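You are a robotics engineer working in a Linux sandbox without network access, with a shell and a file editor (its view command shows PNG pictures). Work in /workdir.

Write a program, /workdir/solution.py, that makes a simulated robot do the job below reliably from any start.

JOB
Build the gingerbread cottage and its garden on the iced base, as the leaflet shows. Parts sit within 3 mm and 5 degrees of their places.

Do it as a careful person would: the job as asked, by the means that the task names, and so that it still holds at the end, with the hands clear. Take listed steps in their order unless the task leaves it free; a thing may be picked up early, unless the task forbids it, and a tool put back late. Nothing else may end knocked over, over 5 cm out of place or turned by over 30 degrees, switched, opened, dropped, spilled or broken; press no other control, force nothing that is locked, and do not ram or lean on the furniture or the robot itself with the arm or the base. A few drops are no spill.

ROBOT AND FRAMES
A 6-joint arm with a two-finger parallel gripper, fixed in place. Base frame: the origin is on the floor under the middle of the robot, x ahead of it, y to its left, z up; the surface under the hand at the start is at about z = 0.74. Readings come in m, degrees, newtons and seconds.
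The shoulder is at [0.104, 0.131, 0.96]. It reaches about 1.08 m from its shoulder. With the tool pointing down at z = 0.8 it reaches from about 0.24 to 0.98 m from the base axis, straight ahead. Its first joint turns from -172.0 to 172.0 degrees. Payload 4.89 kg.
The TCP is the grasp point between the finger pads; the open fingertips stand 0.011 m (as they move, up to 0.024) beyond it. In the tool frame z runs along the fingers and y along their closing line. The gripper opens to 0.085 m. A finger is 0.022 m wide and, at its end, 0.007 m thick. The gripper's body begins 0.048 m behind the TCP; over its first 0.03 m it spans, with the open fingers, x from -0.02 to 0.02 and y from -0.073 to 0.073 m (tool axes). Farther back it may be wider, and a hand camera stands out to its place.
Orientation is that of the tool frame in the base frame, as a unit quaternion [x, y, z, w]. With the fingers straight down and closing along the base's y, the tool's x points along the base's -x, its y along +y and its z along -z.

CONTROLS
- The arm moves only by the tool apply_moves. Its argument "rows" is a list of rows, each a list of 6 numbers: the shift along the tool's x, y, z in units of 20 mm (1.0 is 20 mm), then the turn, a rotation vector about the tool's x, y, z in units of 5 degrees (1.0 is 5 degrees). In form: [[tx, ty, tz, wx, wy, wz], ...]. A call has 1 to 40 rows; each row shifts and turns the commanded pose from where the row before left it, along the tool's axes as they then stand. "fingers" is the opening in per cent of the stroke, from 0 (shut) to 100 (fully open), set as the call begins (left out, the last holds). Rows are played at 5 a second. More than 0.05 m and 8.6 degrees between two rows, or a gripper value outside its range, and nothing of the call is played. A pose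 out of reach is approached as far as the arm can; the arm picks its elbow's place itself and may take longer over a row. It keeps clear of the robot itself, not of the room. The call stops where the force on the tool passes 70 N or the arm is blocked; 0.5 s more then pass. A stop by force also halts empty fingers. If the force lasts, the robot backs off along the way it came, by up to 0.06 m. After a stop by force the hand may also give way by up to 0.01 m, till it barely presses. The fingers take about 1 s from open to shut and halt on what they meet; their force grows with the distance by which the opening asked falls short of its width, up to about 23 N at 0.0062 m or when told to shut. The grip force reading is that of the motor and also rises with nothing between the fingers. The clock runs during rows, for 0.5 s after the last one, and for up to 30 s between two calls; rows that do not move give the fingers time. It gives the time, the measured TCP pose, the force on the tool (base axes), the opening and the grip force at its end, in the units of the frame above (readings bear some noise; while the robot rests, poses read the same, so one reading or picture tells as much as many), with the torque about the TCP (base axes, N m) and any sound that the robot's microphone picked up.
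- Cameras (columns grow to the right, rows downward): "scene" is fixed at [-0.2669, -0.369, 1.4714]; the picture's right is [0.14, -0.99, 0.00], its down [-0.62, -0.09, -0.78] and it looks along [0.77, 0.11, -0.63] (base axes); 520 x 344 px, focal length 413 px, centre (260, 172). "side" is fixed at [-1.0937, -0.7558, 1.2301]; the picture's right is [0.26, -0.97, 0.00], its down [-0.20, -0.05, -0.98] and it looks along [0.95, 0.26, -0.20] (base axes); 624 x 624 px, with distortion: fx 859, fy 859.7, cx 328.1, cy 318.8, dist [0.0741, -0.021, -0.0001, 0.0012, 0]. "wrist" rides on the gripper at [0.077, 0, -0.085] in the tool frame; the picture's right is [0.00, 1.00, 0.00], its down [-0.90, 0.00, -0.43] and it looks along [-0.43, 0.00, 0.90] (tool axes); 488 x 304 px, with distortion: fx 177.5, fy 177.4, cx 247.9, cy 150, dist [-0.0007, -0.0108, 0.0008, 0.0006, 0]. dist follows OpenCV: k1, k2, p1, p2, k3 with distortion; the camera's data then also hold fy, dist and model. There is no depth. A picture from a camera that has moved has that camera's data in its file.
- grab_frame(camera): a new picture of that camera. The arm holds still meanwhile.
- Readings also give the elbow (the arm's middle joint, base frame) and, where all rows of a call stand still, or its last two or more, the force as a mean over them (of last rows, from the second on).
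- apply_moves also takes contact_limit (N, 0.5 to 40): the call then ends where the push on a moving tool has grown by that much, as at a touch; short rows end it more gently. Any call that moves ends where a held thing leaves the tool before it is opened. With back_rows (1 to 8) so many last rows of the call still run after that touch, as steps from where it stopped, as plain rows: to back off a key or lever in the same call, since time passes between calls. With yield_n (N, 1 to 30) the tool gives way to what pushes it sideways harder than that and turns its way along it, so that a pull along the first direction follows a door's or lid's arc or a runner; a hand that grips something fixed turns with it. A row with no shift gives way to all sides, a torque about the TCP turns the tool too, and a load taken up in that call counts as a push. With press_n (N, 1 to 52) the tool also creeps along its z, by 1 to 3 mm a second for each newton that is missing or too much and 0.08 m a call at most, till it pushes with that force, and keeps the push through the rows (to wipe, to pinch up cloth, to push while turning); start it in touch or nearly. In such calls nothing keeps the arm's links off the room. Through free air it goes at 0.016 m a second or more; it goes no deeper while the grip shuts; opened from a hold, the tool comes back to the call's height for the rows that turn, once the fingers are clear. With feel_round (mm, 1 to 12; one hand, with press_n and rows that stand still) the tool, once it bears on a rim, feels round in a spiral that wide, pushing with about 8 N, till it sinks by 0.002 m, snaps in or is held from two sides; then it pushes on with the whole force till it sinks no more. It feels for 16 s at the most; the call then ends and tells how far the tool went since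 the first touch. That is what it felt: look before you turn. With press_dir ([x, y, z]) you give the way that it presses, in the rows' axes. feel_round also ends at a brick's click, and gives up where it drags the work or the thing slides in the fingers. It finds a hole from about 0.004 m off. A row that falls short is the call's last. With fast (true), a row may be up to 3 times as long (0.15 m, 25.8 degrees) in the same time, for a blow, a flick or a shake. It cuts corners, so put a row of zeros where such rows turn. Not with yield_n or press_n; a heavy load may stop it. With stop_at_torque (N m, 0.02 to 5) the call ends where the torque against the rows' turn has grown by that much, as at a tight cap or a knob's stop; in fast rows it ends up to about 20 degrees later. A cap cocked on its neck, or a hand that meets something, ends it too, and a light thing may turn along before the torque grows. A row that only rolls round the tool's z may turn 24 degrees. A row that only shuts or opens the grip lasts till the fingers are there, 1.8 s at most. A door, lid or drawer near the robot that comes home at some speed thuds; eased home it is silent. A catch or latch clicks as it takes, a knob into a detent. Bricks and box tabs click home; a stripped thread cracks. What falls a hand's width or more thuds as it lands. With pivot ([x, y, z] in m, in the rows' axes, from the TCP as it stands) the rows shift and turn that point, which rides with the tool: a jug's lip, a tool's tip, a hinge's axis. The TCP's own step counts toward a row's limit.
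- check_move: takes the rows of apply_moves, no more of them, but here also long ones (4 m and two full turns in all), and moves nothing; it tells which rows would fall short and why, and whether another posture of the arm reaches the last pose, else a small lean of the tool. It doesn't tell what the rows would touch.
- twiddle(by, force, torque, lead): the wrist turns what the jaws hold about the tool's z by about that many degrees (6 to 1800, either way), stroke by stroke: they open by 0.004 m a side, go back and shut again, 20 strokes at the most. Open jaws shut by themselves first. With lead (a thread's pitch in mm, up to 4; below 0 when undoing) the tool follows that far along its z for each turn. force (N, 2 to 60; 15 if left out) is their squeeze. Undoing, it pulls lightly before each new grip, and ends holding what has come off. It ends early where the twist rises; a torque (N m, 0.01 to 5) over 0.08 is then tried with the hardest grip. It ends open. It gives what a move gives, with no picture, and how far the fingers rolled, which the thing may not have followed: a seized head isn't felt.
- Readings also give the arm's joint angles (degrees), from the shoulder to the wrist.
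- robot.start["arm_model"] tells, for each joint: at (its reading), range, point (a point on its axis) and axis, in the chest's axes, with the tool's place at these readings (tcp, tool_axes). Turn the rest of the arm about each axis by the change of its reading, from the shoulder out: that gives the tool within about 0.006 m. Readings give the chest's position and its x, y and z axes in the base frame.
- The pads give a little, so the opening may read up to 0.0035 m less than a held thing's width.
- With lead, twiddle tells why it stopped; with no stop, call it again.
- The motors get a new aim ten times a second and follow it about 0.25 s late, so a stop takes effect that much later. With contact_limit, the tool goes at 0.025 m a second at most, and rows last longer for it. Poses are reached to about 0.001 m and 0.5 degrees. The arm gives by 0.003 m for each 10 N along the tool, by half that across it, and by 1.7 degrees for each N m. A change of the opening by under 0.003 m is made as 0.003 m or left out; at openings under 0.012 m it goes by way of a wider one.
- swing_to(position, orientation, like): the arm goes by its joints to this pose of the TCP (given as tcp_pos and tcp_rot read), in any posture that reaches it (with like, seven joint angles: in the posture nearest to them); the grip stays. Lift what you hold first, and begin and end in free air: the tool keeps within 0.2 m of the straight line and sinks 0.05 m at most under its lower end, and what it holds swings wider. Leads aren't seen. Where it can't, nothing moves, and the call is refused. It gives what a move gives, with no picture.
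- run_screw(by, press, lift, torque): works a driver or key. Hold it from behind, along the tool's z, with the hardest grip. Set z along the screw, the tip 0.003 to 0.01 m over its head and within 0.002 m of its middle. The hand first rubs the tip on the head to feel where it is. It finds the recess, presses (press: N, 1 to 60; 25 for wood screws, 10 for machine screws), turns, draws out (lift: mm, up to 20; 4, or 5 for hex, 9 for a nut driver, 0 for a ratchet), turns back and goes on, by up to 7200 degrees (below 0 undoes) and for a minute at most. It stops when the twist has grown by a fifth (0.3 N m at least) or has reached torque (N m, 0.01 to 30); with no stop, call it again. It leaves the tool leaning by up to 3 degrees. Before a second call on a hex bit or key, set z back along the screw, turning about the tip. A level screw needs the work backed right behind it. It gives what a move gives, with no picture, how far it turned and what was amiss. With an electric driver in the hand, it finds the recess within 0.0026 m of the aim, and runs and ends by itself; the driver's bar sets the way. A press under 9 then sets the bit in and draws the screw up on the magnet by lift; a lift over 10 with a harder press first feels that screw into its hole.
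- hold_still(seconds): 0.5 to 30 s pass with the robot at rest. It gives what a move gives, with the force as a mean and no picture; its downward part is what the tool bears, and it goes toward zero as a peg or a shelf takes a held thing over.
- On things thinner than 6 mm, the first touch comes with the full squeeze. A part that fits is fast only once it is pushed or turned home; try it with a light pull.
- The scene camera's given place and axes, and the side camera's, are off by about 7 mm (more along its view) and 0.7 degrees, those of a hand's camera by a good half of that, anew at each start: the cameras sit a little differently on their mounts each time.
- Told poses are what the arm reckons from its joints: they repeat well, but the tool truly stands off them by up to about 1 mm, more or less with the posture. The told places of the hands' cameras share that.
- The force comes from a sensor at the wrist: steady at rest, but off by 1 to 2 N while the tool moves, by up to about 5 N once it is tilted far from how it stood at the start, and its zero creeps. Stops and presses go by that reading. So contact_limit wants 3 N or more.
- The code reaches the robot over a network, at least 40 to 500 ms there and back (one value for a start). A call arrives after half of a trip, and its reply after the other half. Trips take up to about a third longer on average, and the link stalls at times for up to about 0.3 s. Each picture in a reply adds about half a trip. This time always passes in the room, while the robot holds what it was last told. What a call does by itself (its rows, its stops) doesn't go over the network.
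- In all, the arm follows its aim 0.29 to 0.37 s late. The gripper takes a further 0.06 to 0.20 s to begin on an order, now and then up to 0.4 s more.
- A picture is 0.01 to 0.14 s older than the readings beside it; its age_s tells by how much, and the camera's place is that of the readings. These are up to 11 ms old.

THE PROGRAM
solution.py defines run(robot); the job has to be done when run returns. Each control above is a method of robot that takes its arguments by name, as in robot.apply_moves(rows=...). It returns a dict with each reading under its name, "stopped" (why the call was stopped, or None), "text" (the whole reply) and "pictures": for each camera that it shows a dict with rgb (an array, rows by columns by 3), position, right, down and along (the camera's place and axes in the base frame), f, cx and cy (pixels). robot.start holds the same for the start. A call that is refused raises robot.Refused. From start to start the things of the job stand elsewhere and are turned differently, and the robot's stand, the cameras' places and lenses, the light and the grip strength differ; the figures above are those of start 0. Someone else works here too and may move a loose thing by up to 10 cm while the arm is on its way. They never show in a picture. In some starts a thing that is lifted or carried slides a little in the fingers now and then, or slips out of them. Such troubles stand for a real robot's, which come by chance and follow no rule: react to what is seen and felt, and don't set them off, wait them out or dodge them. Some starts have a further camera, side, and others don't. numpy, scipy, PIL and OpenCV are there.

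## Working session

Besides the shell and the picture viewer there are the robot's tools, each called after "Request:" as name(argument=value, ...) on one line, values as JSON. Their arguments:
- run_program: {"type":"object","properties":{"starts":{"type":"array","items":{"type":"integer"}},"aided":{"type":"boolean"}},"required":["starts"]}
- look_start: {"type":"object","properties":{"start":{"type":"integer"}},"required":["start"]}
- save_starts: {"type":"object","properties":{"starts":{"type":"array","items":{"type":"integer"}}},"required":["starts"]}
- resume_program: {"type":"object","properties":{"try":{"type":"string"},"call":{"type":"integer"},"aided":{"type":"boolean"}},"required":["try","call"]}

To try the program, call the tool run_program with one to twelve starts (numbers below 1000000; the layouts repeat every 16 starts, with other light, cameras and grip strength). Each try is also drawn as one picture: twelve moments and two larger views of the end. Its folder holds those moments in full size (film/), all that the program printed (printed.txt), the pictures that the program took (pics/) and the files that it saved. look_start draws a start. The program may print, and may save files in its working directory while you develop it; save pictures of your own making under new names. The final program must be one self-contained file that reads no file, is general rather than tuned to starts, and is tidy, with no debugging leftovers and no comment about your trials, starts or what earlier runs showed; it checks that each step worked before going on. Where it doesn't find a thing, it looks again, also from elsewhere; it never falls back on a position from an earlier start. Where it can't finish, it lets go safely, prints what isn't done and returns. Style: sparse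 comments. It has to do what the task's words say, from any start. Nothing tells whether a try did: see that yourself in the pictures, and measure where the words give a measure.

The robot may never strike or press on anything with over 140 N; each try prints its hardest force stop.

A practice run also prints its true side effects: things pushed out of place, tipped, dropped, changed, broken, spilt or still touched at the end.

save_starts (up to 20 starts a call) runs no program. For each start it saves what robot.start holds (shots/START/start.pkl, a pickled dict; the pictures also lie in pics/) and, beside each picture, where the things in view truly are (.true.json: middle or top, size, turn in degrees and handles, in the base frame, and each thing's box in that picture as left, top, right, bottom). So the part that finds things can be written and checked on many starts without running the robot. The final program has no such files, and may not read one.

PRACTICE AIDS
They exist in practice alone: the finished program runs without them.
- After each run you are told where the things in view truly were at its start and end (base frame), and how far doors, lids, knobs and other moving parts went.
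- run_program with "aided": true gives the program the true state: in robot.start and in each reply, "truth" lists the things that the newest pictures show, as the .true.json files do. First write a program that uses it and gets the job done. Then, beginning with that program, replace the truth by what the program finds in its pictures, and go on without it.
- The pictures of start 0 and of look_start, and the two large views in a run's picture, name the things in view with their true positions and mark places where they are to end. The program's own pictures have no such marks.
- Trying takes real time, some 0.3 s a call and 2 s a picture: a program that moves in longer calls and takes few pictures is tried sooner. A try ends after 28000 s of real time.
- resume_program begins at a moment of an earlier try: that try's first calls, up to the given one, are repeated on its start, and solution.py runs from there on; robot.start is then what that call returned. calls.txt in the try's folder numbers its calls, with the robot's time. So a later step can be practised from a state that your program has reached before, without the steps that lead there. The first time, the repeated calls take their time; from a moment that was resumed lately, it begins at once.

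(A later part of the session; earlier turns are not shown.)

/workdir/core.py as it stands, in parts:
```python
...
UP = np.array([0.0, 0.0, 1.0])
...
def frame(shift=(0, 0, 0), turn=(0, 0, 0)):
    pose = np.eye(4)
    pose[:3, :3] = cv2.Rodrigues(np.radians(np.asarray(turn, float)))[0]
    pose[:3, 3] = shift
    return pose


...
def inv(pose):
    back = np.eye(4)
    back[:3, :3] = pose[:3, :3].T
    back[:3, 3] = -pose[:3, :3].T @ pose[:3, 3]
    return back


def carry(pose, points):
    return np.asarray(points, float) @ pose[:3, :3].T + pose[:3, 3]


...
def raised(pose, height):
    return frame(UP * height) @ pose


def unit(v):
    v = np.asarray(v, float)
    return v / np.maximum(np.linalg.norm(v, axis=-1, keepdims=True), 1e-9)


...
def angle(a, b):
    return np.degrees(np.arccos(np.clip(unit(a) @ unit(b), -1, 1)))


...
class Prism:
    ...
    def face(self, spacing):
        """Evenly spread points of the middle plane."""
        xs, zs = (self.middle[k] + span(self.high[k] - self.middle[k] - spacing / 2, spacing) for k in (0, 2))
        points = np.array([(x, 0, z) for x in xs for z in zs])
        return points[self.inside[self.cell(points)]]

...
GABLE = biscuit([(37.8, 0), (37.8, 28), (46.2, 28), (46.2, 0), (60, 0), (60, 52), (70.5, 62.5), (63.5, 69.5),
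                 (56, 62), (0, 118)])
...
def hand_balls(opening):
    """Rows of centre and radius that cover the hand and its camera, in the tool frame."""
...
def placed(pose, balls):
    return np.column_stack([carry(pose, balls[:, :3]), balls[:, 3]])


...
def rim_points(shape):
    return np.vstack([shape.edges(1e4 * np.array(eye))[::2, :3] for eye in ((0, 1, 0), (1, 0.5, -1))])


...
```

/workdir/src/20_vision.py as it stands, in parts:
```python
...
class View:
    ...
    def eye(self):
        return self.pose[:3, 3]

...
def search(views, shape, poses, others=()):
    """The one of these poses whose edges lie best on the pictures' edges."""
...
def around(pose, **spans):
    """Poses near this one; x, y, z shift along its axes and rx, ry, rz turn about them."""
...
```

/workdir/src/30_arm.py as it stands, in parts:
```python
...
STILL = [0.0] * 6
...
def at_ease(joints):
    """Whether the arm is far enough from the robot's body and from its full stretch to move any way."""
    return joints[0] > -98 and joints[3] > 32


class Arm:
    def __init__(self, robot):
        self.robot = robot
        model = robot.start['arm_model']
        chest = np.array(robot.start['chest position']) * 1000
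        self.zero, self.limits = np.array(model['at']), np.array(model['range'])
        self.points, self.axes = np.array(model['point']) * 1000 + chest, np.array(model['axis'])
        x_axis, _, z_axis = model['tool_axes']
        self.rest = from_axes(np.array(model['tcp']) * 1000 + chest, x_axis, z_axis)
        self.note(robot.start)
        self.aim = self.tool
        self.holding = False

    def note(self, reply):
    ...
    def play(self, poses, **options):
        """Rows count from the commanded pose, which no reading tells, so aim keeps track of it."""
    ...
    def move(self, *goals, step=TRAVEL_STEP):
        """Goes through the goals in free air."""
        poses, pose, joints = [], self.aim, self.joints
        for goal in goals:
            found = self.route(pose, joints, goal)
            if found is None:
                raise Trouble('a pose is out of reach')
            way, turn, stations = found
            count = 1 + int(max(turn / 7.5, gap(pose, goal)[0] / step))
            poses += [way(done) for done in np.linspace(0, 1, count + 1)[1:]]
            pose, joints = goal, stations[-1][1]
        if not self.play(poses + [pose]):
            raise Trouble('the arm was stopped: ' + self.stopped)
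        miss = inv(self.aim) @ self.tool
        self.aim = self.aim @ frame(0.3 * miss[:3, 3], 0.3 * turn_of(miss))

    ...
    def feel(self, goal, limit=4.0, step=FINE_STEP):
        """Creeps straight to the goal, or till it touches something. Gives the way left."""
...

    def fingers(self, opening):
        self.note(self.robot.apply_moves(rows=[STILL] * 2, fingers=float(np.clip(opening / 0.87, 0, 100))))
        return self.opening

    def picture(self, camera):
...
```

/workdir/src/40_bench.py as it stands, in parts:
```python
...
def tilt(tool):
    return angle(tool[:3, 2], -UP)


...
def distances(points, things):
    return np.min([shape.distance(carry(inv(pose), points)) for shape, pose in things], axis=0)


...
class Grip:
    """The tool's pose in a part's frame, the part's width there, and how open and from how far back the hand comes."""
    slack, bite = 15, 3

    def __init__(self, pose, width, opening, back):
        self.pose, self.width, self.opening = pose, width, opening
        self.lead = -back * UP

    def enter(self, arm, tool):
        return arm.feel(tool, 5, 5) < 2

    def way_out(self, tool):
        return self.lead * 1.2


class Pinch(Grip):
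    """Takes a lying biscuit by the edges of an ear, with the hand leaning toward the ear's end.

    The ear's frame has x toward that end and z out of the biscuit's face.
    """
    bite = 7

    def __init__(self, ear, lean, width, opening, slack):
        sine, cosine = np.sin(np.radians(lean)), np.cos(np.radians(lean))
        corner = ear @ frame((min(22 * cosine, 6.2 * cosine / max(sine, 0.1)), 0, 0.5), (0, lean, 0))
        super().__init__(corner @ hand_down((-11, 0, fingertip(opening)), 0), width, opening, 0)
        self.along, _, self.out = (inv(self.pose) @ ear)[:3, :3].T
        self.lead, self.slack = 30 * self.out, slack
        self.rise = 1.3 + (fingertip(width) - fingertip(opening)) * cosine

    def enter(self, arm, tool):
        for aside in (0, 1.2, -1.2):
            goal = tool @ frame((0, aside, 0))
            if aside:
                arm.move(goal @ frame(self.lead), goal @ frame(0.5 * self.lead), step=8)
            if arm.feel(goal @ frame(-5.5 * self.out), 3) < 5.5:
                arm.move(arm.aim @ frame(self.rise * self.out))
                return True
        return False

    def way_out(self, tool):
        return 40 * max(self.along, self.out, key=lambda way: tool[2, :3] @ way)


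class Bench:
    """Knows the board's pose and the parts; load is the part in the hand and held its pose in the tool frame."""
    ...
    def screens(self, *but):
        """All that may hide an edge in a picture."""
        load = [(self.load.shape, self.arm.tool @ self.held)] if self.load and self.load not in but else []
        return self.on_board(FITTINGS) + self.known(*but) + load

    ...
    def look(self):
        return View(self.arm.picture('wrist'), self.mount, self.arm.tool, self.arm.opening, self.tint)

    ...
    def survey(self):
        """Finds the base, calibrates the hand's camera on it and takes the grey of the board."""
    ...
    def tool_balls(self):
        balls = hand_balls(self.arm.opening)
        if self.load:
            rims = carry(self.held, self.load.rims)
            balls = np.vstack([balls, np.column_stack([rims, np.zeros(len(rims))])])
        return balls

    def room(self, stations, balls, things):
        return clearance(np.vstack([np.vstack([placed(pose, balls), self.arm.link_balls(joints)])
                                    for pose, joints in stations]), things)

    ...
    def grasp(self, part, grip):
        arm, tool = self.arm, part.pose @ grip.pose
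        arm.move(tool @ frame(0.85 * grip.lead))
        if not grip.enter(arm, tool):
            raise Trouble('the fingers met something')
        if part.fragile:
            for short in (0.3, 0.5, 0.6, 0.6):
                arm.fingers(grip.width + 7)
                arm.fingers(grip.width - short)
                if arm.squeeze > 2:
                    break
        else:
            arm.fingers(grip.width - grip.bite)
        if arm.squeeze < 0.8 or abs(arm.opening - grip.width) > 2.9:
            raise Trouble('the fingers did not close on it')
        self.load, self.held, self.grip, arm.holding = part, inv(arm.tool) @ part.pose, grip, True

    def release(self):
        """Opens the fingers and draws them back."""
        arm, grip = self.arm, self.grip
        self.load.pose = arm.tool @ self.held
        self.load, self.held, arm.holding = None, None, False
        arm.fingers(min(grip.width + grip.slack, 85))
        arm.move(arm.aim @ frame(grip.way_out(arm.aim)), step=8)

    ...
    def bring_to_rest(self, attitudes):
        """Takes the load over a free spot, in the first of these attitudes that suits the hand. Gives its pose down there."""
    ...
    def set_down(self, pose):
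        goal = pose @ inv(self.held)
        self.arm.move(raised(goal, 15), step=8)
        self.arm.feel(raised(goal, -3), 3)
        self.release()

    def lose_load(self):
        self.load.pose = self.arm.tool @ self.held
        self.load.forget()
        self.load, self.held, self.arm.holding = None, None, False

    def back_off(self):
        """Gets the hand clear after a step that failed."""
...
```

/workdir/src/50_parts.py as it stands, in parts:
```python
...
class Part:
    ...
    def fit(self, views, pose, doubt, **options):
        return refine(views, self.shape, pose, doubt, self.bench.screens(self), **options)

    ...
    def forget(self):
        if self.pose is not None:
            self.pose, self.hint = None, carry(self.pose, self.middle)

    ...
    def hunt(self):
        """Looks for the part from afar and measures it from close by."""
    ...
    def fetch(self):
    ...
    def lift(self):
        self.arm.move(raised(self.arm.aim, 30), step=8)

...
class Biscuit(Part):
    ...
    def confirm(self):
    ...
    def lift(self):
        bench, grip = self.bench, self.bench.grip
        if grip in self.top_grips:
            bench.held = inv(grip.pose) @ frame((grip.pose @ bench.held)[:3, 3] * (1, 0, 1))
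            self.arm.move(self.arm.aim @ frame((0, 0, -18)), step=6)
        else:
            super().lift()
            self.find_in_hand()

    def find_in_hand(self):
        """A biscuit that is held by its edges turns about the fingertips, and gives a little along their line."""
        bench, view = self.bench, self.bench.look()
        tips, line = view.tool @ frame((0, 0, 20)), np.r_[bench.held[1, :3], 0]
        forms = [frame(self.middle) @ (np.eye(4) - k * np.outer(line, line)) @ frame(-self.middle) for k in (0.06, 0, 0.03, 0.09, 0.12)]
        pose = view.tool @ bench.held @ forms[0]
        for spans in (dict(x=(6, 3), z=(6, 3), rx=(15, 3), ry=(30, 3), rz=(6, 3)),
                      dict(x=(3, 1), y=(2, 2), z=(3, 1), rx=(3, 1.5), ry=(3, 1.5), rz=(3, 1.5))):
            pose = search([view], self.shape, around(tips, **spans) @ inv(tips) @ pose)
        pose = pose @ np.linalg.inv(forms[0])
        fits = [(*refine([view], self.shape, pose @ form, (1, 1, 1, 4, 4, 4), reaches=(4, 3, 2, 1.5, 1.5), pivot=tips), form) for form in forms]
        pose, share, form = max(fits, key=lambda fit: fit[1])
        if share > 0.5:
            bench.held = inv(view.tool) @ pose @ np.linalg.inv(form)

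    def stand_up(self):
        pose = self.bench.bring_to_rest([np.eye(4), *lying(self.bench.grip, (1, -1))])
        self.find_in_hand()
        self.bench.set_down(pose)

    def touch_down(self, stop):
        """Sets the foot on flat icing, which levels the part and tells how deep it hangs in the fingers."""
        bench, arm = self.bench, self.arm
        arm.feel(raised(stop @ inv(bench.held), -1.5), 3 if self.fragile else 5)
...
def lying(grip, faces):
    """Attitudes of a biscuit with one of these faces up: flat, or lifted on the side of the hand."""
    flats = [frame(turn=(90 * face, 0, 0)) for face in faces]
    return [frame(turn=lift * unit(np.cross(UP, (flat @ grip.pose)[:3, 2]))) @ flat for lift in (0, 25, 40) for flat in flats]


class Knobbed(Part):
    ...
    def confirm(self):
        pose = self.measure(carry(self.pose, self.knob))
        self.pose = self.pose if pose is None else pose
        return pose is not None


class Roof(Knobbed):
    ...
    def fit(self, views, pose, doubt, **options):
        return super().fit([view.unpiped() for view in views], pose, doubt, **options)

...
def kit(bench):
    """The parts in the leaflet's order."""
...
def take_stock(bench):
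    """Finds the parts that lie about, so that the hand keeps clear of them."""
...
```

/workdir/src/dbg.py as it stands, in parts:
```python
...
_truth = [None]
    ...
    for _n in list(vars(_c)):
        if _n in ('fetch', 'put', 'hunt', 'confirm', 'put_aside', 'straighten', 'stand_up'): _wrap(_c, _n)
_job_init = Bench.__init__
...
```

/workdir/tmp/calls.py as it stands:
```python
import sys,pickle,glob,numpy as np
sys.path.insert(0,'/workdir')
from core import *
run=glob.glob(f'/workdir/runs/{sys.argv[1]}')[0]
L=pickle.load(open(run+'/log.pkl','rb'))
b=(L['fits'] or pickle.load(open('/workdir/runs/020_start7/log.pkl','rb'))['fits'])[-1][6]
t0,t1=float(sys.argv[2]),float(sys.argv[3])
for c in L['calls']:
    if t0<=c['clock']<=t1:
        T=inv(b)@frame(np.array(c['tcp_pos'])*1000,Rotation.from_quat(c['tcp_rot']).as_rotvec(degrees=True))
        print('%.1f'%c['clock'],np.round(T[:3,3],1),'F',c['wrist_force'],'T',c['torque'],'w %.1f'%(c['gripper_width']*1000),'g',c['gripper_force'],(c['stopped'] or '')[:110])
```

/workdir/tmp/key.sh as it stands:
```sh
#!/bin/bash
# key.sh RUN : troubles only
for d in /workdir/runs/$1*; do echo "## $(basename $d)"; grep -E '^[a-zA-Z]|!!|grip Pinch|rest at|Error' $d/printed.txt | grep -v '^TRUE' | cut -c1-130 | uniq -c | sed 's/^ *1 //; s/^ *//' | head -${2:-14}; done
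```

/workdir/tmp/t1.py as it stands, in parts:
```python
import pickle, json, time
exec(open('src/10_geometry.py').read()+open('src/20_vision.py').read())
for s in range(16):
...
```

```bash
cd /workdir && python3 - <<'E'
def sub(path, old, new):
    s=open(path).read()
    assert s.count(old)==1,(path,old[:60],s.count(old))
    open(path,'w').write(s.replace(old,new))
V,A,B,P='src/20_vision.py','src/30_arm.py','src/40_bench.py','src/50_parts.py'
sub(A,'''    def fingers(self, opening):
        self.note(self.robot.apply_moves(rows=[STILL] * 2, fingers=float(np.clip(opening / 0.87, 0, 100))))
        return self.opening
''','''    def fingers(self, opening, rows=2):
        self.note(self.robot.apply_moves(rows=[STILL] * rows, fingers=float(np.clip(opening / 0.87, 0, 100))))
''')
sub(B,'''    """The tool's pose in a part's frame, the part's width there, and how open and from how far back the hand comes."""
    slack, bite = 15, 3
''','''    """The tool's pose in a part's frame, the part's width there, and how open and from how far back the hand comes.

    The fingers shut by each of the bites in turn past the width, till their force is firm.
    """
    slack, bites, firm = 15, (3,), 0
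''')
sub(B,"    bite = 7\n","    bites, firm = (2, 2, 2.5, 3), 10.5\n")
sub(B,'''        if part.fragile:
            for short in (0.3, 0.5, 0.6, 0.6):
                arm.fingers(grip.width + 7)
                arm.fingers(grip.width - short)
                if arm.squeeze > 2:
                    break
        else:
            arm.fingers(grip.width - grip.bite)
''','''        bites, firm = ((0.3, 0.5, 0.6, 0.6), 2) if part.fragile else (grip.bites, grip.firm)
        for bite in bites:
            if firm:
                arm.fingers(min(grip.width + 7, grip.opening))
            arm.fingers(grip.width - bite, rows=5)
            if arm.squeeze > firm:
                break
''')
sub(B,'''        self.arm.feel(raised(goal, -3), 3)
        self.release()
''','''        for _ in range(3):
            if self.arm.feel(raised(goal, -4), 3) < 8:
                break
        self.release()
''')
s=open(P).read()
i,j=s.index("    def find_in_hand(self):"),s.index("    def stand_up(self):")
s=s[:i]+'''    def find_in_hand(self):
        """A biscuit that is held by its edges turns about the fingertips, and gives a little along their line."""
        bench, view = self.bench, self.bench.look()
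        tips, line = view.tool @ frame((0, 0, 20)), np.r_[bench.held[1, :3], 0]
        forms = [frame(self.middle) @ (np.eye(4) - give * np.outer(line, line)) @ frame(-self.middle)
                 for give in (0.06, 0.03, 0)]
        pose = view.tool @ bench.held @ forms[0]
        for spans in (dict(x=(6, 3), z=(6, 3), rx=(15, 3), ry=(30, 3), rz=(6, 3)),
                      dict(x=(3, 1), y=(2, 2), z=(3, 1), rx=(3, 1.5), ry=(3, 1.5), rz=(3, 1.5))):
            pose = search([view], self.shape, around(tips, **spans) @ inv(tips) @ pose, bench.screens(self))
        starts = [pose @ np.linalg.inv(forms[0]) @ form for form in forms]
        fits = [self.fit([view], start, (1, 1, 1, 4, 4, 4), reaches=(4, 3, 2, 1.5, 1.5), pivot=tips) for start in starts]
        (pose, share), form = max(zip(fits, forms), key=lambda pair: pair[0][1])
        if share > 0.5:
            bench.held = inv(view.tool) @ pose @ np.linalg.inv(form)

'''+s[j:]
open(P,'w').write(s)
E
cat > tmp/rel.py <<'E'

def _tr(b, part):
    b.look()
    t = [t for t in _truth[0] if t['name'] == 'door gable']
    return '%s t%d' % (np.round(carry(inv(b.board), np.array(t[0]['centre']) * 1000), 1), t[0]['tilt']) if t else '-'
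def _run(robot):
    rng = np.random.default_rng(int(robot.start['pictures']['scene']['rgb'].sum()))
    b = Bench(robot); arm = b.arm
    b.survey(); b.parts = kit(b); take_stock(b)
    part = b.parts[3]
    part.confirm(); part.fetch(); b.set_down(b.bring_to_rest([np.eye(4)]))
    g0 = part.grips
    part.grips = lambda: [g for g in g0() if isinstance(g, Pinch)]
    b.tried = type('L', (list,), {'append': lambda s, x: None})()
    for cycle in range(14):
        try:
            if part.pose is None or not part.confirm(): part.hunt()
            part.fetch()
            pose = b.bring_to_rest([np.eye(4), *lying(b.grip, (1, -1))])
            part.find_in_hand()
            if pose[2, 2] < 0.9:
                b.set_down(pose); continue
            goal = pose @ inv(b.held)
            arm.move(raised(goal, 15), step=8)
            for _ in range(3):
                if arm.feel(raised(goal, -4), 3) < 8: break
            up = (0, 2, 4)[cycle % 3]
            if up: arm.move(raised(arm.aim, up), step=2)
            a = _tr(b, part); g = arm.squeeze, arm.opening
            part.pose = arm.tool @ b.held
            b.load, b.held, arm.holding = None, None, False
            arm.fingers(b.grip.width + b.grip.slack, rows=5)
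            c = _tr(b, part)
            arm.move(arm.aim @ frame(b.grip.way_out(arm.aim)), step=8)
            print('REL up', up, 'g %.0f w %.1f' % g, 'tool tilt in part %.0f' % angle((inv(part.pose) @ arm.tool)[:3, 2], (0, np.sign((inv(part.pose) @ arm.tool)[1, 2]), 0)), a, '|', c, '|', _tr(b, part), 'hand side', np.round((inv(b.board) @ arm.tool)[:2, 2] * -1, 1))
        except Trouble as t:
            print('Trouble', t)
            if isinstance(t, Slipped): b.lose_load()
            b.back_off()
            if b.load: b.release()
E
./build.sh tmp/rel.py
```

```text
(no output)
```

Request:
run_program(starts=[4,7], aided=true)

```text
start 4: the program ran to its end; ended at 899 s after 418 calls; force stops 0; side effects: none; picture: runs/035_start4/film.png
truly, at the start (base frame, m): gingerbread wall middle [0.739, -0.032, 0.783], turned -135.0 degrees; gingerbread wall middle [0.788, -0.081, 0.783], turned -135.0 degrees; door gable middle [0.841, -0.134, 0.809], turned -135.0 degrees; window gable middle [0.887, -0.181, 0.809], turned -135.0 degrees; gingerbread roof middle [0.364, -0.421, 0.763], turned -45.0 degrees; gingerbread roof middle [0.435, -0.492, 0.763], turned -45.0 degrees; striped candy stick middle [0.318, -0.537, 0.77], turned -135.0 degrees; notched tree biscuit middle [0.513, -0.548, 0.791], turned -135.0 degrees; pointed tree biscuit middle [0.442, -0.619, 0.802], turned -135.0 degrees; orange lollipop middle [0.827, -0.078, 0.76], turned -46.0 degrees; iced cottage base middle [0.597, -0.315, 0.759], turned -135.0 degrees; grey biscuit board middle [0.597, -0.315, 0.755], turned -135.0 degrees
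truly, at the end (base frame, m): gingerbread wall middle [0.739, -0.032, 0.783], turned -135.0 degrees; gingerbread wall middle [0.788, -0.082, 0.783], turned -135.0 degrees; door gable middle [0.779, -0.242, 0.809], turned 166.0 degrees; window gable middle [0.887, -0.181, 0.809], turned -135.0 degrees; gingerbread roof middle [0.364, -0.421, 0.763], turned -45.0 degrees; gingerbread roof middle [0.435, -0.492, 0.763], turned -45.0 degrees; striped candy stick middle [0.318, -0.537, 0.77], turned -135.0 degrees; notched tree biscuit middle [0.513, -0.548, 0.791], turned -135.0 degrees; pointed tree biscuit middle [0.442, -0.619, 0.802], turned -135.0 degrees; orange lollipop middle [0.827, -0.078, 0.76], turned -47.0 degrees; grey biscuit board middle [0.597, -0.315, 0.755], turned -135.0 degrees; iced cottage base middle [0.597, -0.315, 0.759], turned -135.0 degrees; cottage leaflet middle [0.949, -0.441, 0.873], turned -116.0 degrees
                                                                                                                                                                                                                                                                                                                                                                                                                                                                                                                                                                                                                                                                                                                                                                                                                                                                                                                                                                                                                                                                                                                                                                                                                                                                                                                                                                                                                                                                                                       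                                                                                                                                                                                                                                                                                                                                                                                                                                                                                                                                                                                                                                                                                                                                                                                                                                                                                                      
END t=898 cpu 159 views 153 not done: ['right wall', 'left wall', 'window gable', 'door gable', 'left roof', 'right roof', 'candy stick', 'notched tree', 'pointed tree', 'lollipop']

start 7: the program ran to its end; ended at 1191 s after 573 calls; force stops 1, the hardest at 90 N; side effects: none; picture: runs/035_start7/film.png
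truly, at the start (base frame, m): gingerbread wall middle [0.633, 0.003, 0.783], turned -135.0 degrees; gingerbread wall middle [0.682, -0.046, 0.783], turned -135.0 degrees; door gable middle [0.732, -0.096, 0.809], turned -135.0 degrees; window gable middle [0.781, -0.145, 0.809], turned -135.0 degrees; gingerbread roof middle [0.258, -0.385, 0.763], turned -45.0 degrees; gingerbread roof middle [0.329, -0.456, 0.763], turned -45.0 degrees; striped candy stick middle [0.212, -0.502, 0.77], turned -135.0 degrees; notched tree biscuit middle [0.406, -0.513, 0.791], turned -135.0 degrees; pointed tree biscuit middle [0.336, -0.583, 0.802], turned -135.0 degrees; orange lollipop middle [0.739, -0.249, 0.756], turned -112.0 degrees; iced cottage base middle [0.491, -0.279, 0.759], turned -135.0 degrees; grey biscuit board middle [0.491, -0.279, 0.755], turned -135.0 degrees; cottage leaflet middle [0.865, -0.396, 0.873], turned -147.0 degrees
truly, at the end (base frame, m): gingerbread wall middle [0.633, 0.003, 0.783], turned -135.0 degrees; gingerbread wall middle [0.687, -0.047, 0.783], turned -135.0 degrees; door gable middle [0.619, -0.152, 0.809], turned -16.0 degrees; window gable middle [0.782, -0.145, 0.809], turned -135.0 degrees; gingerbread roof middle [0.258, -0.385, 0.763], turned -45.0 degrees; gingerbread roof middle [0.329, -0.456, 0.763], turned -45.0 degrees; striped candy stick middle [0.212, -0.502, 0.77], turned -135.0 degrees; notched tree biscuit middle [0.407, -0.513, 0.791], turned -135.0 degrees; pointed tree biscuit middle [0.336, -0.583, 0.802], turned -135.0 degrees; orange lollipop middle [0.738, -0.252, 0.756], turned -114.0 degrees; iced cottage base middle [0.494, -0.279, 0.759], turned -135.0 degrees; grey biscuit board middle [0.492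, -0.279, 0.755], turned -135.0 degrees; cottage leaflet middle [0.865, -0.396, 0.873], turned -147.0 degrees
                                                                                                                                                                                                                                                                                                                                                                                                                                                                                                                                                                                                                                                                                                                                                                                                                                                                                                                                                                                                                                                                                                                                                                                                                                                                                                                                                                                                                                                                                                                                                                                                                                                                                                                                                                                                                                                                                                                                                                                                                                                                                                                                                                                                                                                                                                                                                                                  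                          
END t=1191 cpu 196 views 212 not done: ['right wall', 'left wall', 'window gable', 'door gable', 'left roof', 'right roof', 'candy stick', 'notched tree', 'pointed tree', 'lollipop']
```

```bash
cd /workdir; bash tmp/key.sh 035 60 | grep -v 'rest at'; grep -h '^REL' runs/035*/printed.txt | cut -c100-
```

```text
## 035_start4
grip Pinch w 9.9 [75.0, 20.7, 74.0] [-96.8, -116.4, 67.8] tilt 50
REL up 0 g 19 w 9.5 tool tilt in part 64 [-177.9   -2.2   59.6] t2 | [-177.9   -0.8   59.6] t0 | [-177.9   -0.8   59.6] t0 hand si
grip Pinch w 9.9 [-75.0, 20.7, 74.0] [100.7, 83.7, 17.8] tilt 50
REL up 2 g 20 w 9.5 tool tilt in part 64 [-180.8   72.7   60.6] t1 | [-180.8   72.7   59.6] t0 | [-181.5   72.    59.6] t0 hand si
grip Pinch w 9.9 [-75.0, -20.7, 74.0] [-100.7, 83.7, -17.8] tilt 50
REL up 4 g 20 w 9.5 tool tilt in part 64 [-175.7   -5.8   62.6] t1 | [-175.    -6.5   59.6] t0 | [-175.    -6.5   59.6] t0 hand si
grip Pinch w 9.9 [75.0, -20.7, 74.0] [96.8, -116.4, -67.8] tilt 52
REL up 0 g 21 w 9.5 tool tilt in part 64 [-183.6   72.7   60.6] t1 | [-130.6  114.5   15.6] t94 | [-130.6  114.5   15.6] t90 hand 
grip Pinch w 9.9 [-73.4, 23.4, 72.4] [99.6, 76.6, 8.7] tilt 47
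REL up 2 g 21 w 9.5 tool tilt in part 55 [-183.6   71.3   59.6] t1 | [-185.    71.3   59.6] t1 | [-184.3   72.    59.6] t0 hand si
grip Pinch w 9.9 [-75.0, -20.7, 74.0] [-100.7, 83.7, -17.8] tilt 50
REL up 4 g 20 w 9.5 tool tilt in part 66 [-178.6   -1.5   62.6] t1 | [-177.9   -2.2   59.6] t0 | [-177.9   -2.2   59.6] t0 hand si
grip Pinch w 9.9 [-75.0, -20.7, 74.0] [-100.7, 83.7, -17.8] tilt 50
REL up 0 g 19 w 9.5 tool tilt in part 64 [-177.9   -5.1   59.6] t2 | [-177.2   -4.4   59.6] t0 | [-177.2   -4.4   59.6] t0 hand si
grip Pinch w 9.9 [-75.0, -20.7, 74.0] [-100.7, 83.7, -17.8] tilt 50
REL up 2 g 19 w 9.5 tool tilt in part 64 [-177.2   -2.9   60.6] t1 | [-177.2   -2.9   59.6] t0 | [-177.2   -2.9   59.6] t0 hand si
grip Pinch w 9.9 [-75.0, -20.7, 74.0] [-100.7, 83.7, -17.8] tilt 50
REL up 4 g 19 w 9.5 tool tilt in part 63 [-177.2   -4.4   61.6] t0 | [-177.9   -5.1   59.6] t0 | [-177.2   -4.4   59.6] t0 hand si
grip Pinch w 9.9 [-75.0, -20.7, 74.0] [-100.7, 83.7, -17.8] tilt 51
REL up 0 g 19 w 9.5 tool tilt in part 64 [-176.4   -5.1   60.6] t1 | [-175.    -5.1   59.6] t0 | [-175.    -5.1   59.6] t0 hand si
grip Pinch w 9.9 [-75.0, -20.7, 74.0] [-100.7, 83.7, -17.8] tilt 52
REL up 2 g 19 w 9.5 tool tilt in part 64 [-177.2   -4.4   59.6] t1 | [-172.9   -5.8   59.6] t3 | [-125.5  -31.9   21.6] t78 hand s
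grip Pinch w 9.9 [75.0, 20.7, 74.0] [-96.8, -116.4, 67.8] tilt 52
REL up 4 g 20 w 9.2 tool tilt in part 69 [-177.9   -2.2   62.6] t1 | [-177.9   -3.6   59.6] t0 | [-178.6   -2.9   59.6] t0 hand si
grip Pinch w 9.9 [75.0, 20.7, 74.0] [-96.8, -116.4, 67.8] tilt 50
REL up 0 g 10 w 10.1 tool tilt in part 65 [-178.6   -1.5   59.6] t2 | [-176.4   -2.2   59.6] t0 | [-177.2   -1.5   59.6] t0 hand s
grip Pinch w 9.9 [-75.0, 20.7, 74.0] [100.7, 83.7, 17.8] tilt 50
REL up 2 g 10 w 9.5 tool tilt in part 65 [-180.1   74.8   61.6] t1 | [-180.1   74.8   59.6] t0 | [-180.1   74.8   59.6] t0 hand si
END t=898 cpu 159 views 153 not done: ['right wall', 'left wall', 'window gable', 'door gable', 'left roof', 'right roof', 'candy 
## 035_start7
grip Pinch w 9.9 [-75.0, 20.7, 74.0] [100.7, 83.7, 17.8] tilt 50
REL up 0 g 10 w 9.6 tool tilt in part 65 [-179.4   60.7   59.7] t1 | [-180.8   62.1   59.7] t0 | [-180.8   62.1   59.7] t0 hand si
grip Pinch w 9.9 [-75.0, -20.7, 74.0] [-100.7, 83.7, -17.8] tilt 50
REL up 2 g 11 w 9.9 tool tilt in part 68 [-178.8    0.6   60.7] t1 | [-178.1    1.3   59.7] t0 | [-178.1    1.3   59.7] t0 hand si
grip Pinch w 9.9 [-75.0, -20.7, 74.0] [-100.7, 83.7, -17.8] tilt 50
Trouble the fingers did not close on it
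grip Pinch w 9.9 [-68.6, 24.7, 67.6] [84.9, 35.2, -35.2] tilt 9
grip Pinch w 9.9 [-73.4, 23.4, 72.4] [99.6, 76.6, 8.7] tilt 55
!! t=393.5 ['stops so far: 1, the hardest at 90 N', 'stopped in row 12: the force on the tool passed its limit at 90 N (the read
Trouble the arm was stopped: stopped in row 12: the force on the tool passed its limit at 90 N (the readings are from after the st
!! t=395.5 ['stops so far: 1, the hardest at 90 N']
!! t=397.1 ['stops so far: 1, the hardest at 90 N']
!! t=399.3 ['stops so far: 1, the hardest at 90 N']
!! t=404.9 ['stops so far: 1, the hardest at 90 N']
!! t=408.9 ['stops so far: 1, the hardest at 90 N']
!! t=411.3 ['stops so far: 1, the hardest at 90 N']
!! t=414.7 ['stops so far: 1, the hardest at 90 N']
!! t=416.6 ['stops so far: 1, the hardest at 90 N']
!! t=419.9 ['stops so far: 1, the hardest at 90 N']
!! t=422.9 ['stops so far: 1, the hardest at 90 N']
!! t=426.0 ['stops so far: 1, the hardest at 90 N']
!! t=435.4 ['stops so far: 1, the hardest at 90 N']
!! t=437.5 ['stops so far: 1, the hardest at 90 N']
!! t=441.2 ['stops so far: 1, the hardest at 90 N']
!! t=443.0 ['stops so far: 1, the hardest at 90 N']
!! t=446.3 ['stops so far: 1, the hardest at 90 N']
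!! t=449.4 ['stops so far: 1, the hardest at 90 N']
!! t=452.5 ['stops so far: 1, the hardest at 90 N']
!! t=459.8 ['stops so far: 1, the hardest at 90 N']
!! t=461.6 ['stops so far: 1, the hardest at 90 N']
!! t=464.9 ['stops so far: 1, the hardest at 90 N']
!! t=468.0 ['stops so far: 1, the hardest at 90 N']
!! t=471.1 ['stops so far: 1, the hardest at 90 N']
!! t=476.9 ['stops so far: 1, the hardest at 90 N']
!! t=483.9 ['stops so far: 1, the hardest at 90 N']
grip Pinch w 9.9 [-73.4, 23.4, 72.4] [99.6, 76.6, 8.7] tilt 55
!! t=485.7 ['stops so far: 1, the hardest at 90 N']
!! t=488.7 ['stops so far: 1, the hardest at 90 N']
!! t=489.8 ['stops so far: 1, the hardest at 90 N']
!! t=491.2 ['stops so far: 1, the hardest at 90 N']
!! t=493.3 ['stops so far: 1, the hardest at 90 N']
!! t=494.7 ['stops so far: 1, the hardest at 90 N']
!! t=496.9 ['stops so far: 1, the hardest at 90 N']
!! t=498.6 ['stops so far: 1, the hardest at 90 N']
!! t=509.3 ['stops so far: 1, the hardest at 90 N']
!! t=514.5 ['stops so far: 1, the hardest at 90 N']
!! t=515.7 ['stops so far: 1, the hardest at 90 N']
!! t=516.8 ['stops so far: 1, the hardest at 90 N']
!! t=517.9 ['stops so far: 1, the hardest at 90 N']
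!! t=519.4 ['stops so far: 1, the hardest at 90 N']
!! t=521.7 ['stops so far: 1, the hardest at 90 N']
!! t=523.8 ['stops so far: 1, the hardest at 90 N']
REL up 4 g 11 w 9.6 tool tilt in part 69 [-145.5   11.1   75.7] t27 | [-168.9   -0.9   13.7] t100 | [-168.9   -0.9   13.7] t100 ha
!! t=529.9 ['stops so far: 1, the hardest at 90 N']
!! t=534.4 ['stops so far: 1, the hardest at 90 N']
177.9   -0.8   59.6] t0 hand side [ 0.  -0.8]
181.5   72.    59.6] t0 hand side [-0.  -0.8]
175.    -6.5   59.6] t0 hand side [ 0.  -0.8]
-130.6  114.5   15.6] t90 hand side [-0.1 -0.8]
184.3   72.    59.6] t0 hand side [-0.2 -0.8]
177.9   -2.2   59.6] t0 hand side [ 0.  -0.8]
177.2   -4.4   59.6] t0 hand side [ 0.  -0.8]
177.2   -2.9   59.6] t0 hand side [ 0.  -0.8]
177.2   -4.4   59.6] t0 hand side [ 0.1 -0.8]
175.    -5.1   59.6] t0 hand side [ 0.1 -0.8]
125.5  -31.9   21.6] t78 hand side [ 0.1 -0.8]
178.6   -2.9   59.6] t0 hand side [-0.1 -0.8]
-177.2   -1.5   59.6] t0 hand side [ 0.  -0.8]
180.1   74.8   59.6] t0 hand side [ 0.  -0.9]
180.8   62.1   59.7] t0 hand side [ 0.  -0.9]
178.1    1.3   59.7] t0 hand side [-0.1 -0.8]
 [-168.9   -0.9   13.7] t100 hand side [ 0.  -0.8]
180.2    7.6   59.7] t0 hand side [ 0.6 -0.6]
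-221.2   23.3   15.7] t81 hand side [-0.1 -0.8]
 [-167.5    9.    14.7] t100 hand side [ 0.  -0.8]
179.5   -0.2   59.7] t0 hand side [ 0.5 -0.7]
```

```bash
cd /workdir && sed -i "s/'joints allow a turn about the tool's z of')/XX/; s/\"joints allow a turn about the tool's z of\")/\"joints allow a turn about the tool's z of\", 'stops so far')/" src/dbg.py; grep -v 'stops so far: 1, the hardest at 90 N.\]' runs/035_start7/printed.txt | grep -v -E 'fit#.*GABLE v\[[0-9]+, [0-9]+, [0-9]+\]' | cut -c1-190 | awk '/did not close/{f=1} f' | head -60; python3 tmp/calls.py 035_start7 375 400
```

```text
Trouble the fingers did not close on it
  feel left 0.00 [-0.1 -0.1  0.1]  [-0.7  1.6  0.9] w 23.1 g 0.0
  feel left 0.00 [-0.4 -0.4  0.4]  [-1.1  1.2  0.3] w 23.1 g 0.1
== confirm door gable t=258 cpu 34 call 127
  fit#34 GABLE v[47] 0.32 by [1.0, -0.1, 1.0] [1.0, -1.4, -0.5] at [-176.8, 7.4, 1.0] [-3.0, -3.4, 59.8]
  fit#35 GABLE v[47, 48] 0.31 by [1.1, -1.2, 2.9] [-1.2, -1.9, -0.1] at [-176.0, 7.1, 3.1] [-5.4, -5.4, 60.2]
== hunt door gable t=266 cpu 34 call 131
== fetch door gable t=317 cpu 45 call 158
  grip Pinch w 9.9 [-68.6, 24.7, 67.6] [84.9, 35.2, -35.2] tilt 9
  fit#54 GABLE v[59, 60, 61, 62] 0.75 by [-0.0, 0.1, -0.1] [0.2, 0.0, -0.0] at [-165.1, 5.9, 5.9] [53.6, -74.0, -82.9]
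  feel left 0.00 [ 0.1  0.  -0.5]  [-0.1  0.  -0.3] w 23.1 g 0.0
  grasped w 9.9 g 12.1 held [96.1, 0.4, 20.9] [-84.9, -35.2, 34.8]
  T v63 true-est [  3.1  -1.  -13.6] tilt 72
  fit#55 GABLE v[63] 0.70 by [-0.3, 1.3, -0.4] [0.9, 0.2, 0.8] at [-164.2, 10.7, 15.4] [59.2, -59.6, -92.3]
  fit#56 GABLE v[63] 0.61 by [0.4, -4.7, -0.1] [-3.2, 0.1, -0.8] at [-165.3, 12.1, 9.7] [57.5, -55.4, -95.1]
  fit#57 GABLE v[63] 0.54 by [1.9, -3.7, 1.1] [-2.4, -0.2, -0.4] at [-165.4, 11.5, 10.6] [57.6, -56.4, -94.7]
  rest at [43.3, -41.7, 21.5] [41.8, 100.8, 100.8]
  T v64 true-est [ 0.8  3.6 -8.9] tilt 81
  fit#58 GABLE v[64] 0.75 by [-0.0, -0.5, -0.5] [-0.8, -0.3, -0.1] at [43.4, -35.7, 29.9] [33.1, 90.2, 101.5]
  fit#59 GABLE v[64] 0.69 by [1.3, -0.3, 0.4] [1.5, -0.6, -1.8] at [42.9, -35.4, 29.9] [32.9, 92.2, 98.5]
  fit#60 GABLE v[64] 0.45 by [1.7, -1.6, 0.8] [-0.2, -0.5, -1.1] at [43.1, -36.2, 28.6] [32.7, 90.7, 100.3]
  feel left 2.87 [ 1.   0.2 -2.7] stop [-0.5 -0.1  0.8] w 9.6 g 11.2
== confirm door gable t=361 cpu 51 call 176
  fit#61 GABLE v[65] 0.75 by [-0.4, -0.1, 0.9] [-0.4, 0.2, 0.4] at [43.1, -39.7, 20.1] [41.8, 100.3, 101.7]
  fit#62 GABLE v[65, 66] 0.62 by [-0.3, -0.8, 0.8] [-0.3, 0.0, 0.5] at [42.9, -39.7, 19.4] [41.8, 99.7, 102.1]
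== fetch door gable t=371 cpu 52 call 180
  grip Pinch w 9.9 [-73.4, 23.4, 72.4] [99.6, 76.6, 8.7] tilt 55
  feel left 1.48 [ 0.7 -0.6 -1.6] stop [-0.2 -0.8 -1.4] w 23.1 g 0.1
  grasped w 9.6 g 11.1 held [42.0, 0.9, 97.5] [-99.6, -76.5, -8.7]
  T v68 true-est [-1.1 -4.2 -9.4] tilt 81
  fit#64 GABLE v[68] 0.78 by [0.2, -0.4, -0.2] [-1.2, -0.9, 0.5] at [45.7, -45.8, 31.3] [25.4, 95.0, 104.7]
  fit#65 GABLE v[68] 0.64 by [0.5, 0.3, -0.6] [0.7, 0.1, -0.3] at [45.2, -47.1, 31.9] [24.6, 97.5, 103.0]
  fit#66 GABLE v[68] 0.53 by [-0.3, 1.2, -1.4] [1.6, 0.6, -0.5] at [45.3, -49.5, 32.9] [24.4, 98.7, 102.4]
  !! t=393.5 ['stops so far: 1, the hardest at 90 N', 'stopped in row 12: the force on the tool passed its limit at 90 N (the readings are from after the stop); the commanded pose is now the
Trouble the arm was stopped: stopped in row 12: the force on the tool passed its limit at 90 N (the readings are from after the stop); the commanded pose is now the measured one
  feel left 0.00 [-1.1  0.5  2.2]  [-0.5 -0.5 -1.4] w 9.9 g 7.6
  landed off 2.57 mm 0.28 deg
== confirm door gable t=399 cpu 56 call 193
  landed off 1.99 mm 0.20 deg
  fit#67 GABLE v[69] 0.13 by [-0.0, -0.7, 0.4] [-1.8, -0.7, 0.7] at [-6.4, -40.7, 91.2] [18.8, 64.5, 117.4]
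  fit#68 GABLE v[69, 70] 0.13 by [-0.4, -0.1, -0.3] [0.0, 0.8, 0.3] at [-9.5, -38.7, 90.7] [17.8, 66.5, 117.0]
== hunt door gable t=409 cpu 57 call 197
== fetch door gable t=471 cpu 69 call 232
  grip Pinch w 9.9 [-73.4, 23.4, 72.4] [99.6, 76.6, 8.7] tilt 55
  fit#87 GABLE v[85, 86, 87, 88] 0.75 by [-0.0, -0.1, 0.0] [-0.0, -0.0, 0.2] at [41.6, -37.5, 21.3] [50.3, 92.8, 92.4]
  feel left 0.00 [ 0.7 -0.3 -0.4]  [-1.2 -0.3 -0.9] w 23.7 g 0.0
  grasped w 9.9 g 11.6 held [43.2, 0.8, 96.0] [-99.3, -76.8, -8.7]
  T v89 true-est [ -1.9  -3.9 -10.8] tilt 82
  fit#88 GABLE v[89] 0.66 by [0.5, -0.3, -0.2] [-0.6, -0.6, 0.7] at [44.4, -44.5, 32.5] [32.8, 89.7, 94.0]
  fit#89 GABLE v[89] 0.57 by [0.1, 1.1, -0.8] [1.3, 0.2, -0.1] at [43.6, -46.3, 34.0] [32.5, 92.0, 92.4]
  fit#90 GABLE v[89] 0.48 by [0.2, 2.1, -0.9] [2.3, 0.7, -0.7] at [43.2, -47.5, 35.0] [32.1, 93.2, 91.5]
  rest at [-180.0, 0.0, 0.0] [0.0, 0.0, 120.0]
  T v90 true-est [33.6 10.3 -1.1] tilt 25
  fit#91 GABLE v[90] 0.46 by [-0.1, 0.1, -0.5] [0.1, -0.1, -0.1] at [-136.4, -11.2, 24.2] [-20.5, -6.2, 87.2]
  fit#92 GABLE v[90] 0.46 by [-1.0, 0.2, -0.9] [0.4, 1.0, -0.2] at [-136.2, -13.2, 23.1] [-21.2, -5.1, 86.9]
  fit#93 GABLE v[90] 0.47 by [-0.9, 0.2, -0.4] [0.6, 1.4, -0.7] at [-136.1, -14.0, 22.8] [-21.3, -4.7, 86.4]
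  feel left 16.52 [-4.4 12.9 -9.4] stop [-1.3  1.7  0.6] w 9.6 g 10.9
  feel left 16.12 [-4.4 12.5 -9.2] stop [-1.1  1.9  0.9] w 9.6 g 11.4
  feel left 15.72 [-3.9 12.3 -9. ] stop [-0.8  1.8  0.9] w 9.6 g 11.3
  T v91 true-est [33.9 10.5  0.8] tilt 27
375.9 [146.  -41.   73.3] F [-0.1, -0.8, -1.3] T [0.17, -0.08, 0.1] w 23.1 g 0.2 
377.5 [145.9 -41.2  68. ] F [-0.4, -0.9, -0.6] T [0.11, -0.02, 0.08] w 23.1 g 0.0 
380.6 [146.7 -41.2  38.9] F [-0.2, -0.8, -1.4] T [0.17, -0.07, 0.11] w 23.1 g 0.1 stopped in row 11: the force on the tool changed by as much as was asked; the commanded pose now lies on the r
381.8 [146.7 -40.9  41.3] F [-0.6, -1.1, -0.8] T [0.13, -0.07, 0.07] w 23.1 g 0.0 
383.3 [146.7 -40.9  41.3] F [-0.8, -1.5, -1.1] T [0.19, -0.11, 0.09] w 15.9 g 0.0 
385.3 [146.7 -40.8  41.2] F [-0.5, -1.2, -1.1] T [0.17, -0.08, 0.06] w 9.6 g 11.1 
387.1 [146.  -40.3  71.2] F [-0.8, -0.9, -2.2] T [0.18, -0.11, 0.04] w 9.6 g 10.8 
393.5 [ 80.  -50.6 129.4] F [-4.7, 1.9, 4.9] T [0.14, -0.1, -0.01] w 10.8 g 9.5 stopped in row 12: the force on the tool passed its limit at 90 N (the readings are from after the stop); the 
395.5 [ 79.4 -49.4 152.3] F [-0.5, -0.5, -1.4] T [0.08, -0.03, 0.03] w 9.9 g 7.6 
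397.1 [ 79.4 -49.4 152.4] F [-0.5, -0.6, -0.6] T [0.08, -0.05, 0.04] w 23.7 g 0.0 
399.3 [ 69.7 -60.3 189.6] F [-0.7, -0.7, -1.1] T [0.1, -0.12, 0.04] w 23.7 g 0.1 
```

```bash
cd /workdir && grep -n -E '^ *(18[5-9]|19[0-2])\b' runs/035_start7/calls.txt | cut -c1-260; python3 - <<'E'
import sys,pickle; sys.path.insert(0,'/workdir')
from core import *
L=pickle.load(open('/workdir/runs/035_start7/log.pkl','rb')); b=L['fits'][-1][6]
for c in L['calls']:
    if 386<c['clock']<396:
        T=inv(b)@frame(np.array(c['tcp_pos'])*1000,Rotation.from_quat(c['tcp_rot']).as_rotvec(degrees=True))
        H=L['held'][69-1][1]
        print(c['clock'],np.round(T[:3,3]),'z',np.round(T[:3,2],2),'x',np.round(T[:3,0],2),c['joint angles'],'hand low',(placed(T,hand_balls(10))@(0,0,1,-1)).min().round(),'load low',carry(T@inv(L['views'][68][2])@L['fits'][64][3],rim_points(GABLE))[:,2].min().round())
        if c['stopped']: print(c['text'])
E
S=2 python3 tmp/fits.py 035:7 v67 v68 v69
```

```text
185:185 381.8 s apply_moves
186:186 383.3 s apply_moves
187:187 385.3 s apply_moves
188:188 387.1 s apply_moves
189:189 387.1 s grab_frame
190:190 393.5 s apply_moves
191:191 395.5 s apply_moves
192:192 397.1 s apply_moves
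387.1 [146. -40.  71.] z [-0.81  0.01 -0.58] x [-0.58 -0.02  0.81] [-87.0, 26.4, 0.0, 116.3, 99.8, 52.3, 31.8] hand low 48.0 load low 18.0
393.5 [ 80. -51. 129.] z [-0.66  0.23 -0.72] x [-0.75 -0.17  0.64] [-81.9, 7.0, 0.0, 133.1, 123.1, 48.5, 41.5] hand low 102.0 load low 57.0
clock: 393.5
tcp_pos: [0.4002, -0.3004, 0.8787]
tcp_rot: [0.839, 0.393, 0.377, -0.008]
wrist_force: [-4.7, 1.9, 4.9]
torque: [0.14, -0.1, -0.01]
gripper_width: 0.0108
gripper_force: 9.5
joint angles: [-81.9, 7.0, 0.0, 133.1, 123.1, 48.5, 41.5]
elbow: [0.0741, -0.0502, 1.3821]
joints allow a turn about the tool's z of: [130.0, -210.0]
chest position: [-0.0001, 0.0002, 0.9601]
chest axes: [[1.0, 0.0001, 0.0002], [-0.0001, 1.0, -0.0002], [-0.0002, 0.0002, 1.0]]
stops so far: 1, the hardest at 90 N
stopped in row 12: the force on the tool passed its limit at 90 N (the readings are from after the stop); the commanded pose is now the measured one
395.5 [ 79. -49. 152.] z [-0.66  0.22 -0.72] x [-0.75 -0.17  0.64] [-81.6, 3.9, 0.0, 131.5, 118.7, 48.6, 41.7] hand low 125.0 load low 80.0
```

View /workdir/tmp/a.png

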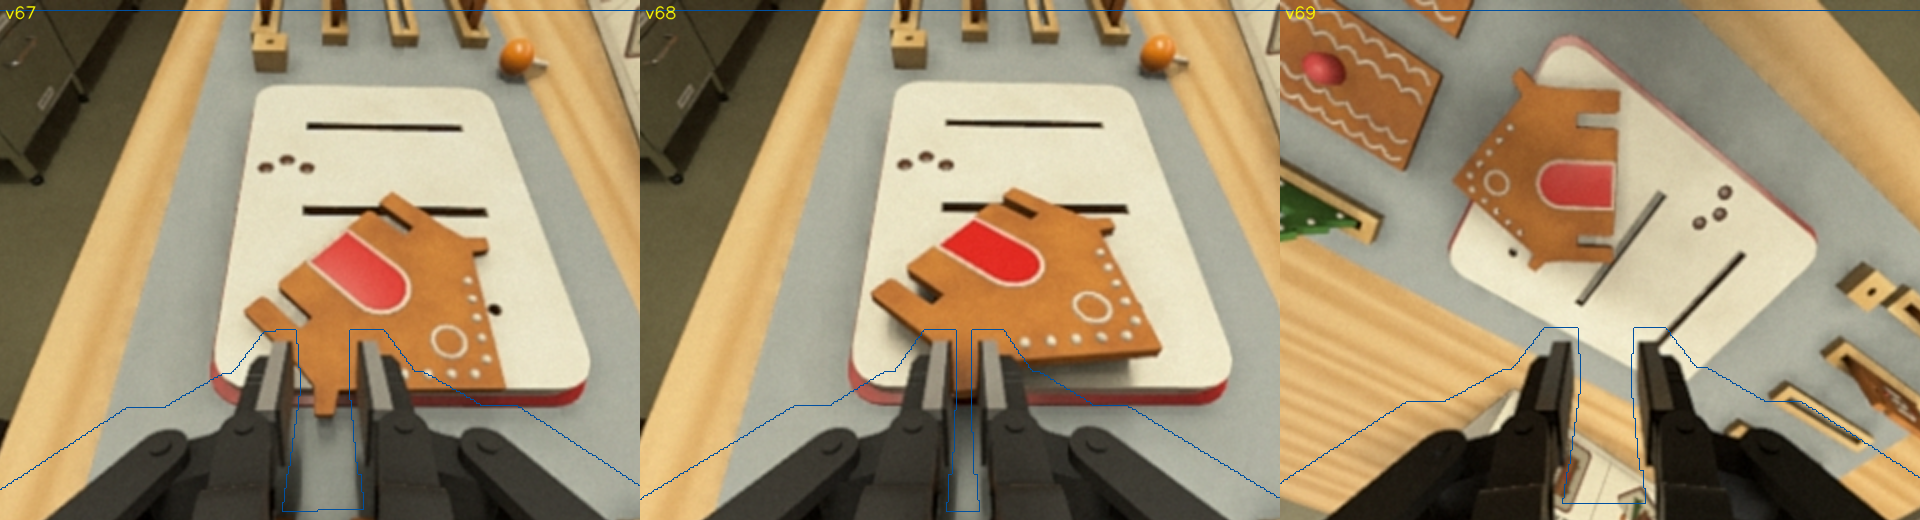

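```bash
cd /workdir && python3 - <<'E'
def sub(path, old, new):
    s=open(path).read()
    assert s.count(old)==1,(path,old[:60],s.count(old))
    open(path,'w').write(s.replace(old,new))
V,A,B,P='src/20_vision.py','src/30_arm.py','src/40_bench.py','src/50_parts.py'
sub(A,"        self.holding = False\n","        self.holding, self.guard = False, {}\n")
sub(A,"        if not self.play(poses + [pose]):","        if not self.play(poses + [pose], **self.guard):")
sub(B,"    slack, bites, firm = 15, (3,), 0\n","    slack, bites, firm, drop = 15, (3,), 0, 0\n")
sub(B,'''    The ear's frame has x toward that end and z out of the biscuit's face.
    """
    bites, firm = (2, 2, 2.5, 3), 10.5
''','''    The ear's frame has x toward that end and z out of the biscuit's face. The biscuit springs back
    when it is let go, so that is done just clear of the ground.
    """
    bites, firm, drop = (2, 2, 2.5, 3), 10.5, 4
''')
sub(B,'''        self.load.pose = arm.tool @ self.held
        self.load, self.held, arm.holding = None, None, False
        arm.fingers(''','''        self.unload()
        arm.fingers(''')
sub(B,'''    def release(self):
''','''    def unload(self):
        self.load.pose = self.arm.tool @ self.held
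        self.load, self.held, self.arm.holding, self.arm.guard = None, None, False, {}

    def release(self):
''')
sub(B,'''    def lose_load(self):
        self.load.pose = self.arm.tool @ self.held
        self.load.forget()
        self.load, self.held, self.arm.holding = None, None, False
''','''    def lose_load(self):
        part = self.load
        self.unload()
        part.forget()
''')
sub(B,'''                break
        self.release()
''','''                break
        if self.grip.drop:
            self.arm.move(raised(self.arm.aim, self.grip.drop))
        self.release()
''')
sub(P,'''        else:
            super().lift()
            self.find_in_hand()
''','''            return
        self.arm.guard = {'contact_limit': 15}
        if tilt(grip.pose) < 63:
            self.rear_up()
        for _ in range(4):
            super().lift()
            self.find_in_hand()
            if distances(carry(self.arm.tool @ bench.held, self.rims), bench.things()).min() > 18:
                break

    def rear_up(self):
        """Turns the biscuit up about its foot as far as there is room, for it sags in the fingers while it hangs flat."""
        bench, things = self.bench, self.bench.things()
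        foot = max(carry(self.pose, self.rims[self.rims[:, 2] < 0.5]), key=lambda point: point[2])
        turn = unit(np.cross(self.pose[:3, 2], UP)) * angle(self.pose[:3, 2], UP)
        for share, rise in itertools.product((1, 0.7, 0.4), (4, 40, 80)):
            path = [frame(foot + rise * done ** 2 * UP, turn * share * done) @ frame(-foot) @ self.arm.aim
                    for done in np.linspace(0, 1, 7)[1:]]
            legs = bench.legs(path)
            if (legs and at_ease(legs[-1][-1][1]) and bench.room(sum(legs[1:], []), bench.tool_balls(), things) > 0
                    and bench.room(sum(legs[1:], []), hand_balls(self.arm.opening), things) > 8):
                return self.arm.move(*path, step=8)
''')
sub(P,'''        self.bench.set_down(pose)

    def touch_down''','''        self.bench.set_down(pose)
        if pose[2, 2] < 0.9:
            self.forget()

    def touch_down''')
sub('src/dbg.py',"'straighten', 'stand_up')","'straighten', 'stand_up', 'rear_up')")
E
(echo "_PLAIN=1; _WHO=['door gable','right wall','notched tree','window gable','pointed tree']; _CYCLES=10"; cat tmp/topple.py) > tmp/both.py; ./build.sh tmp/both.py
```

```text
(no output)
```

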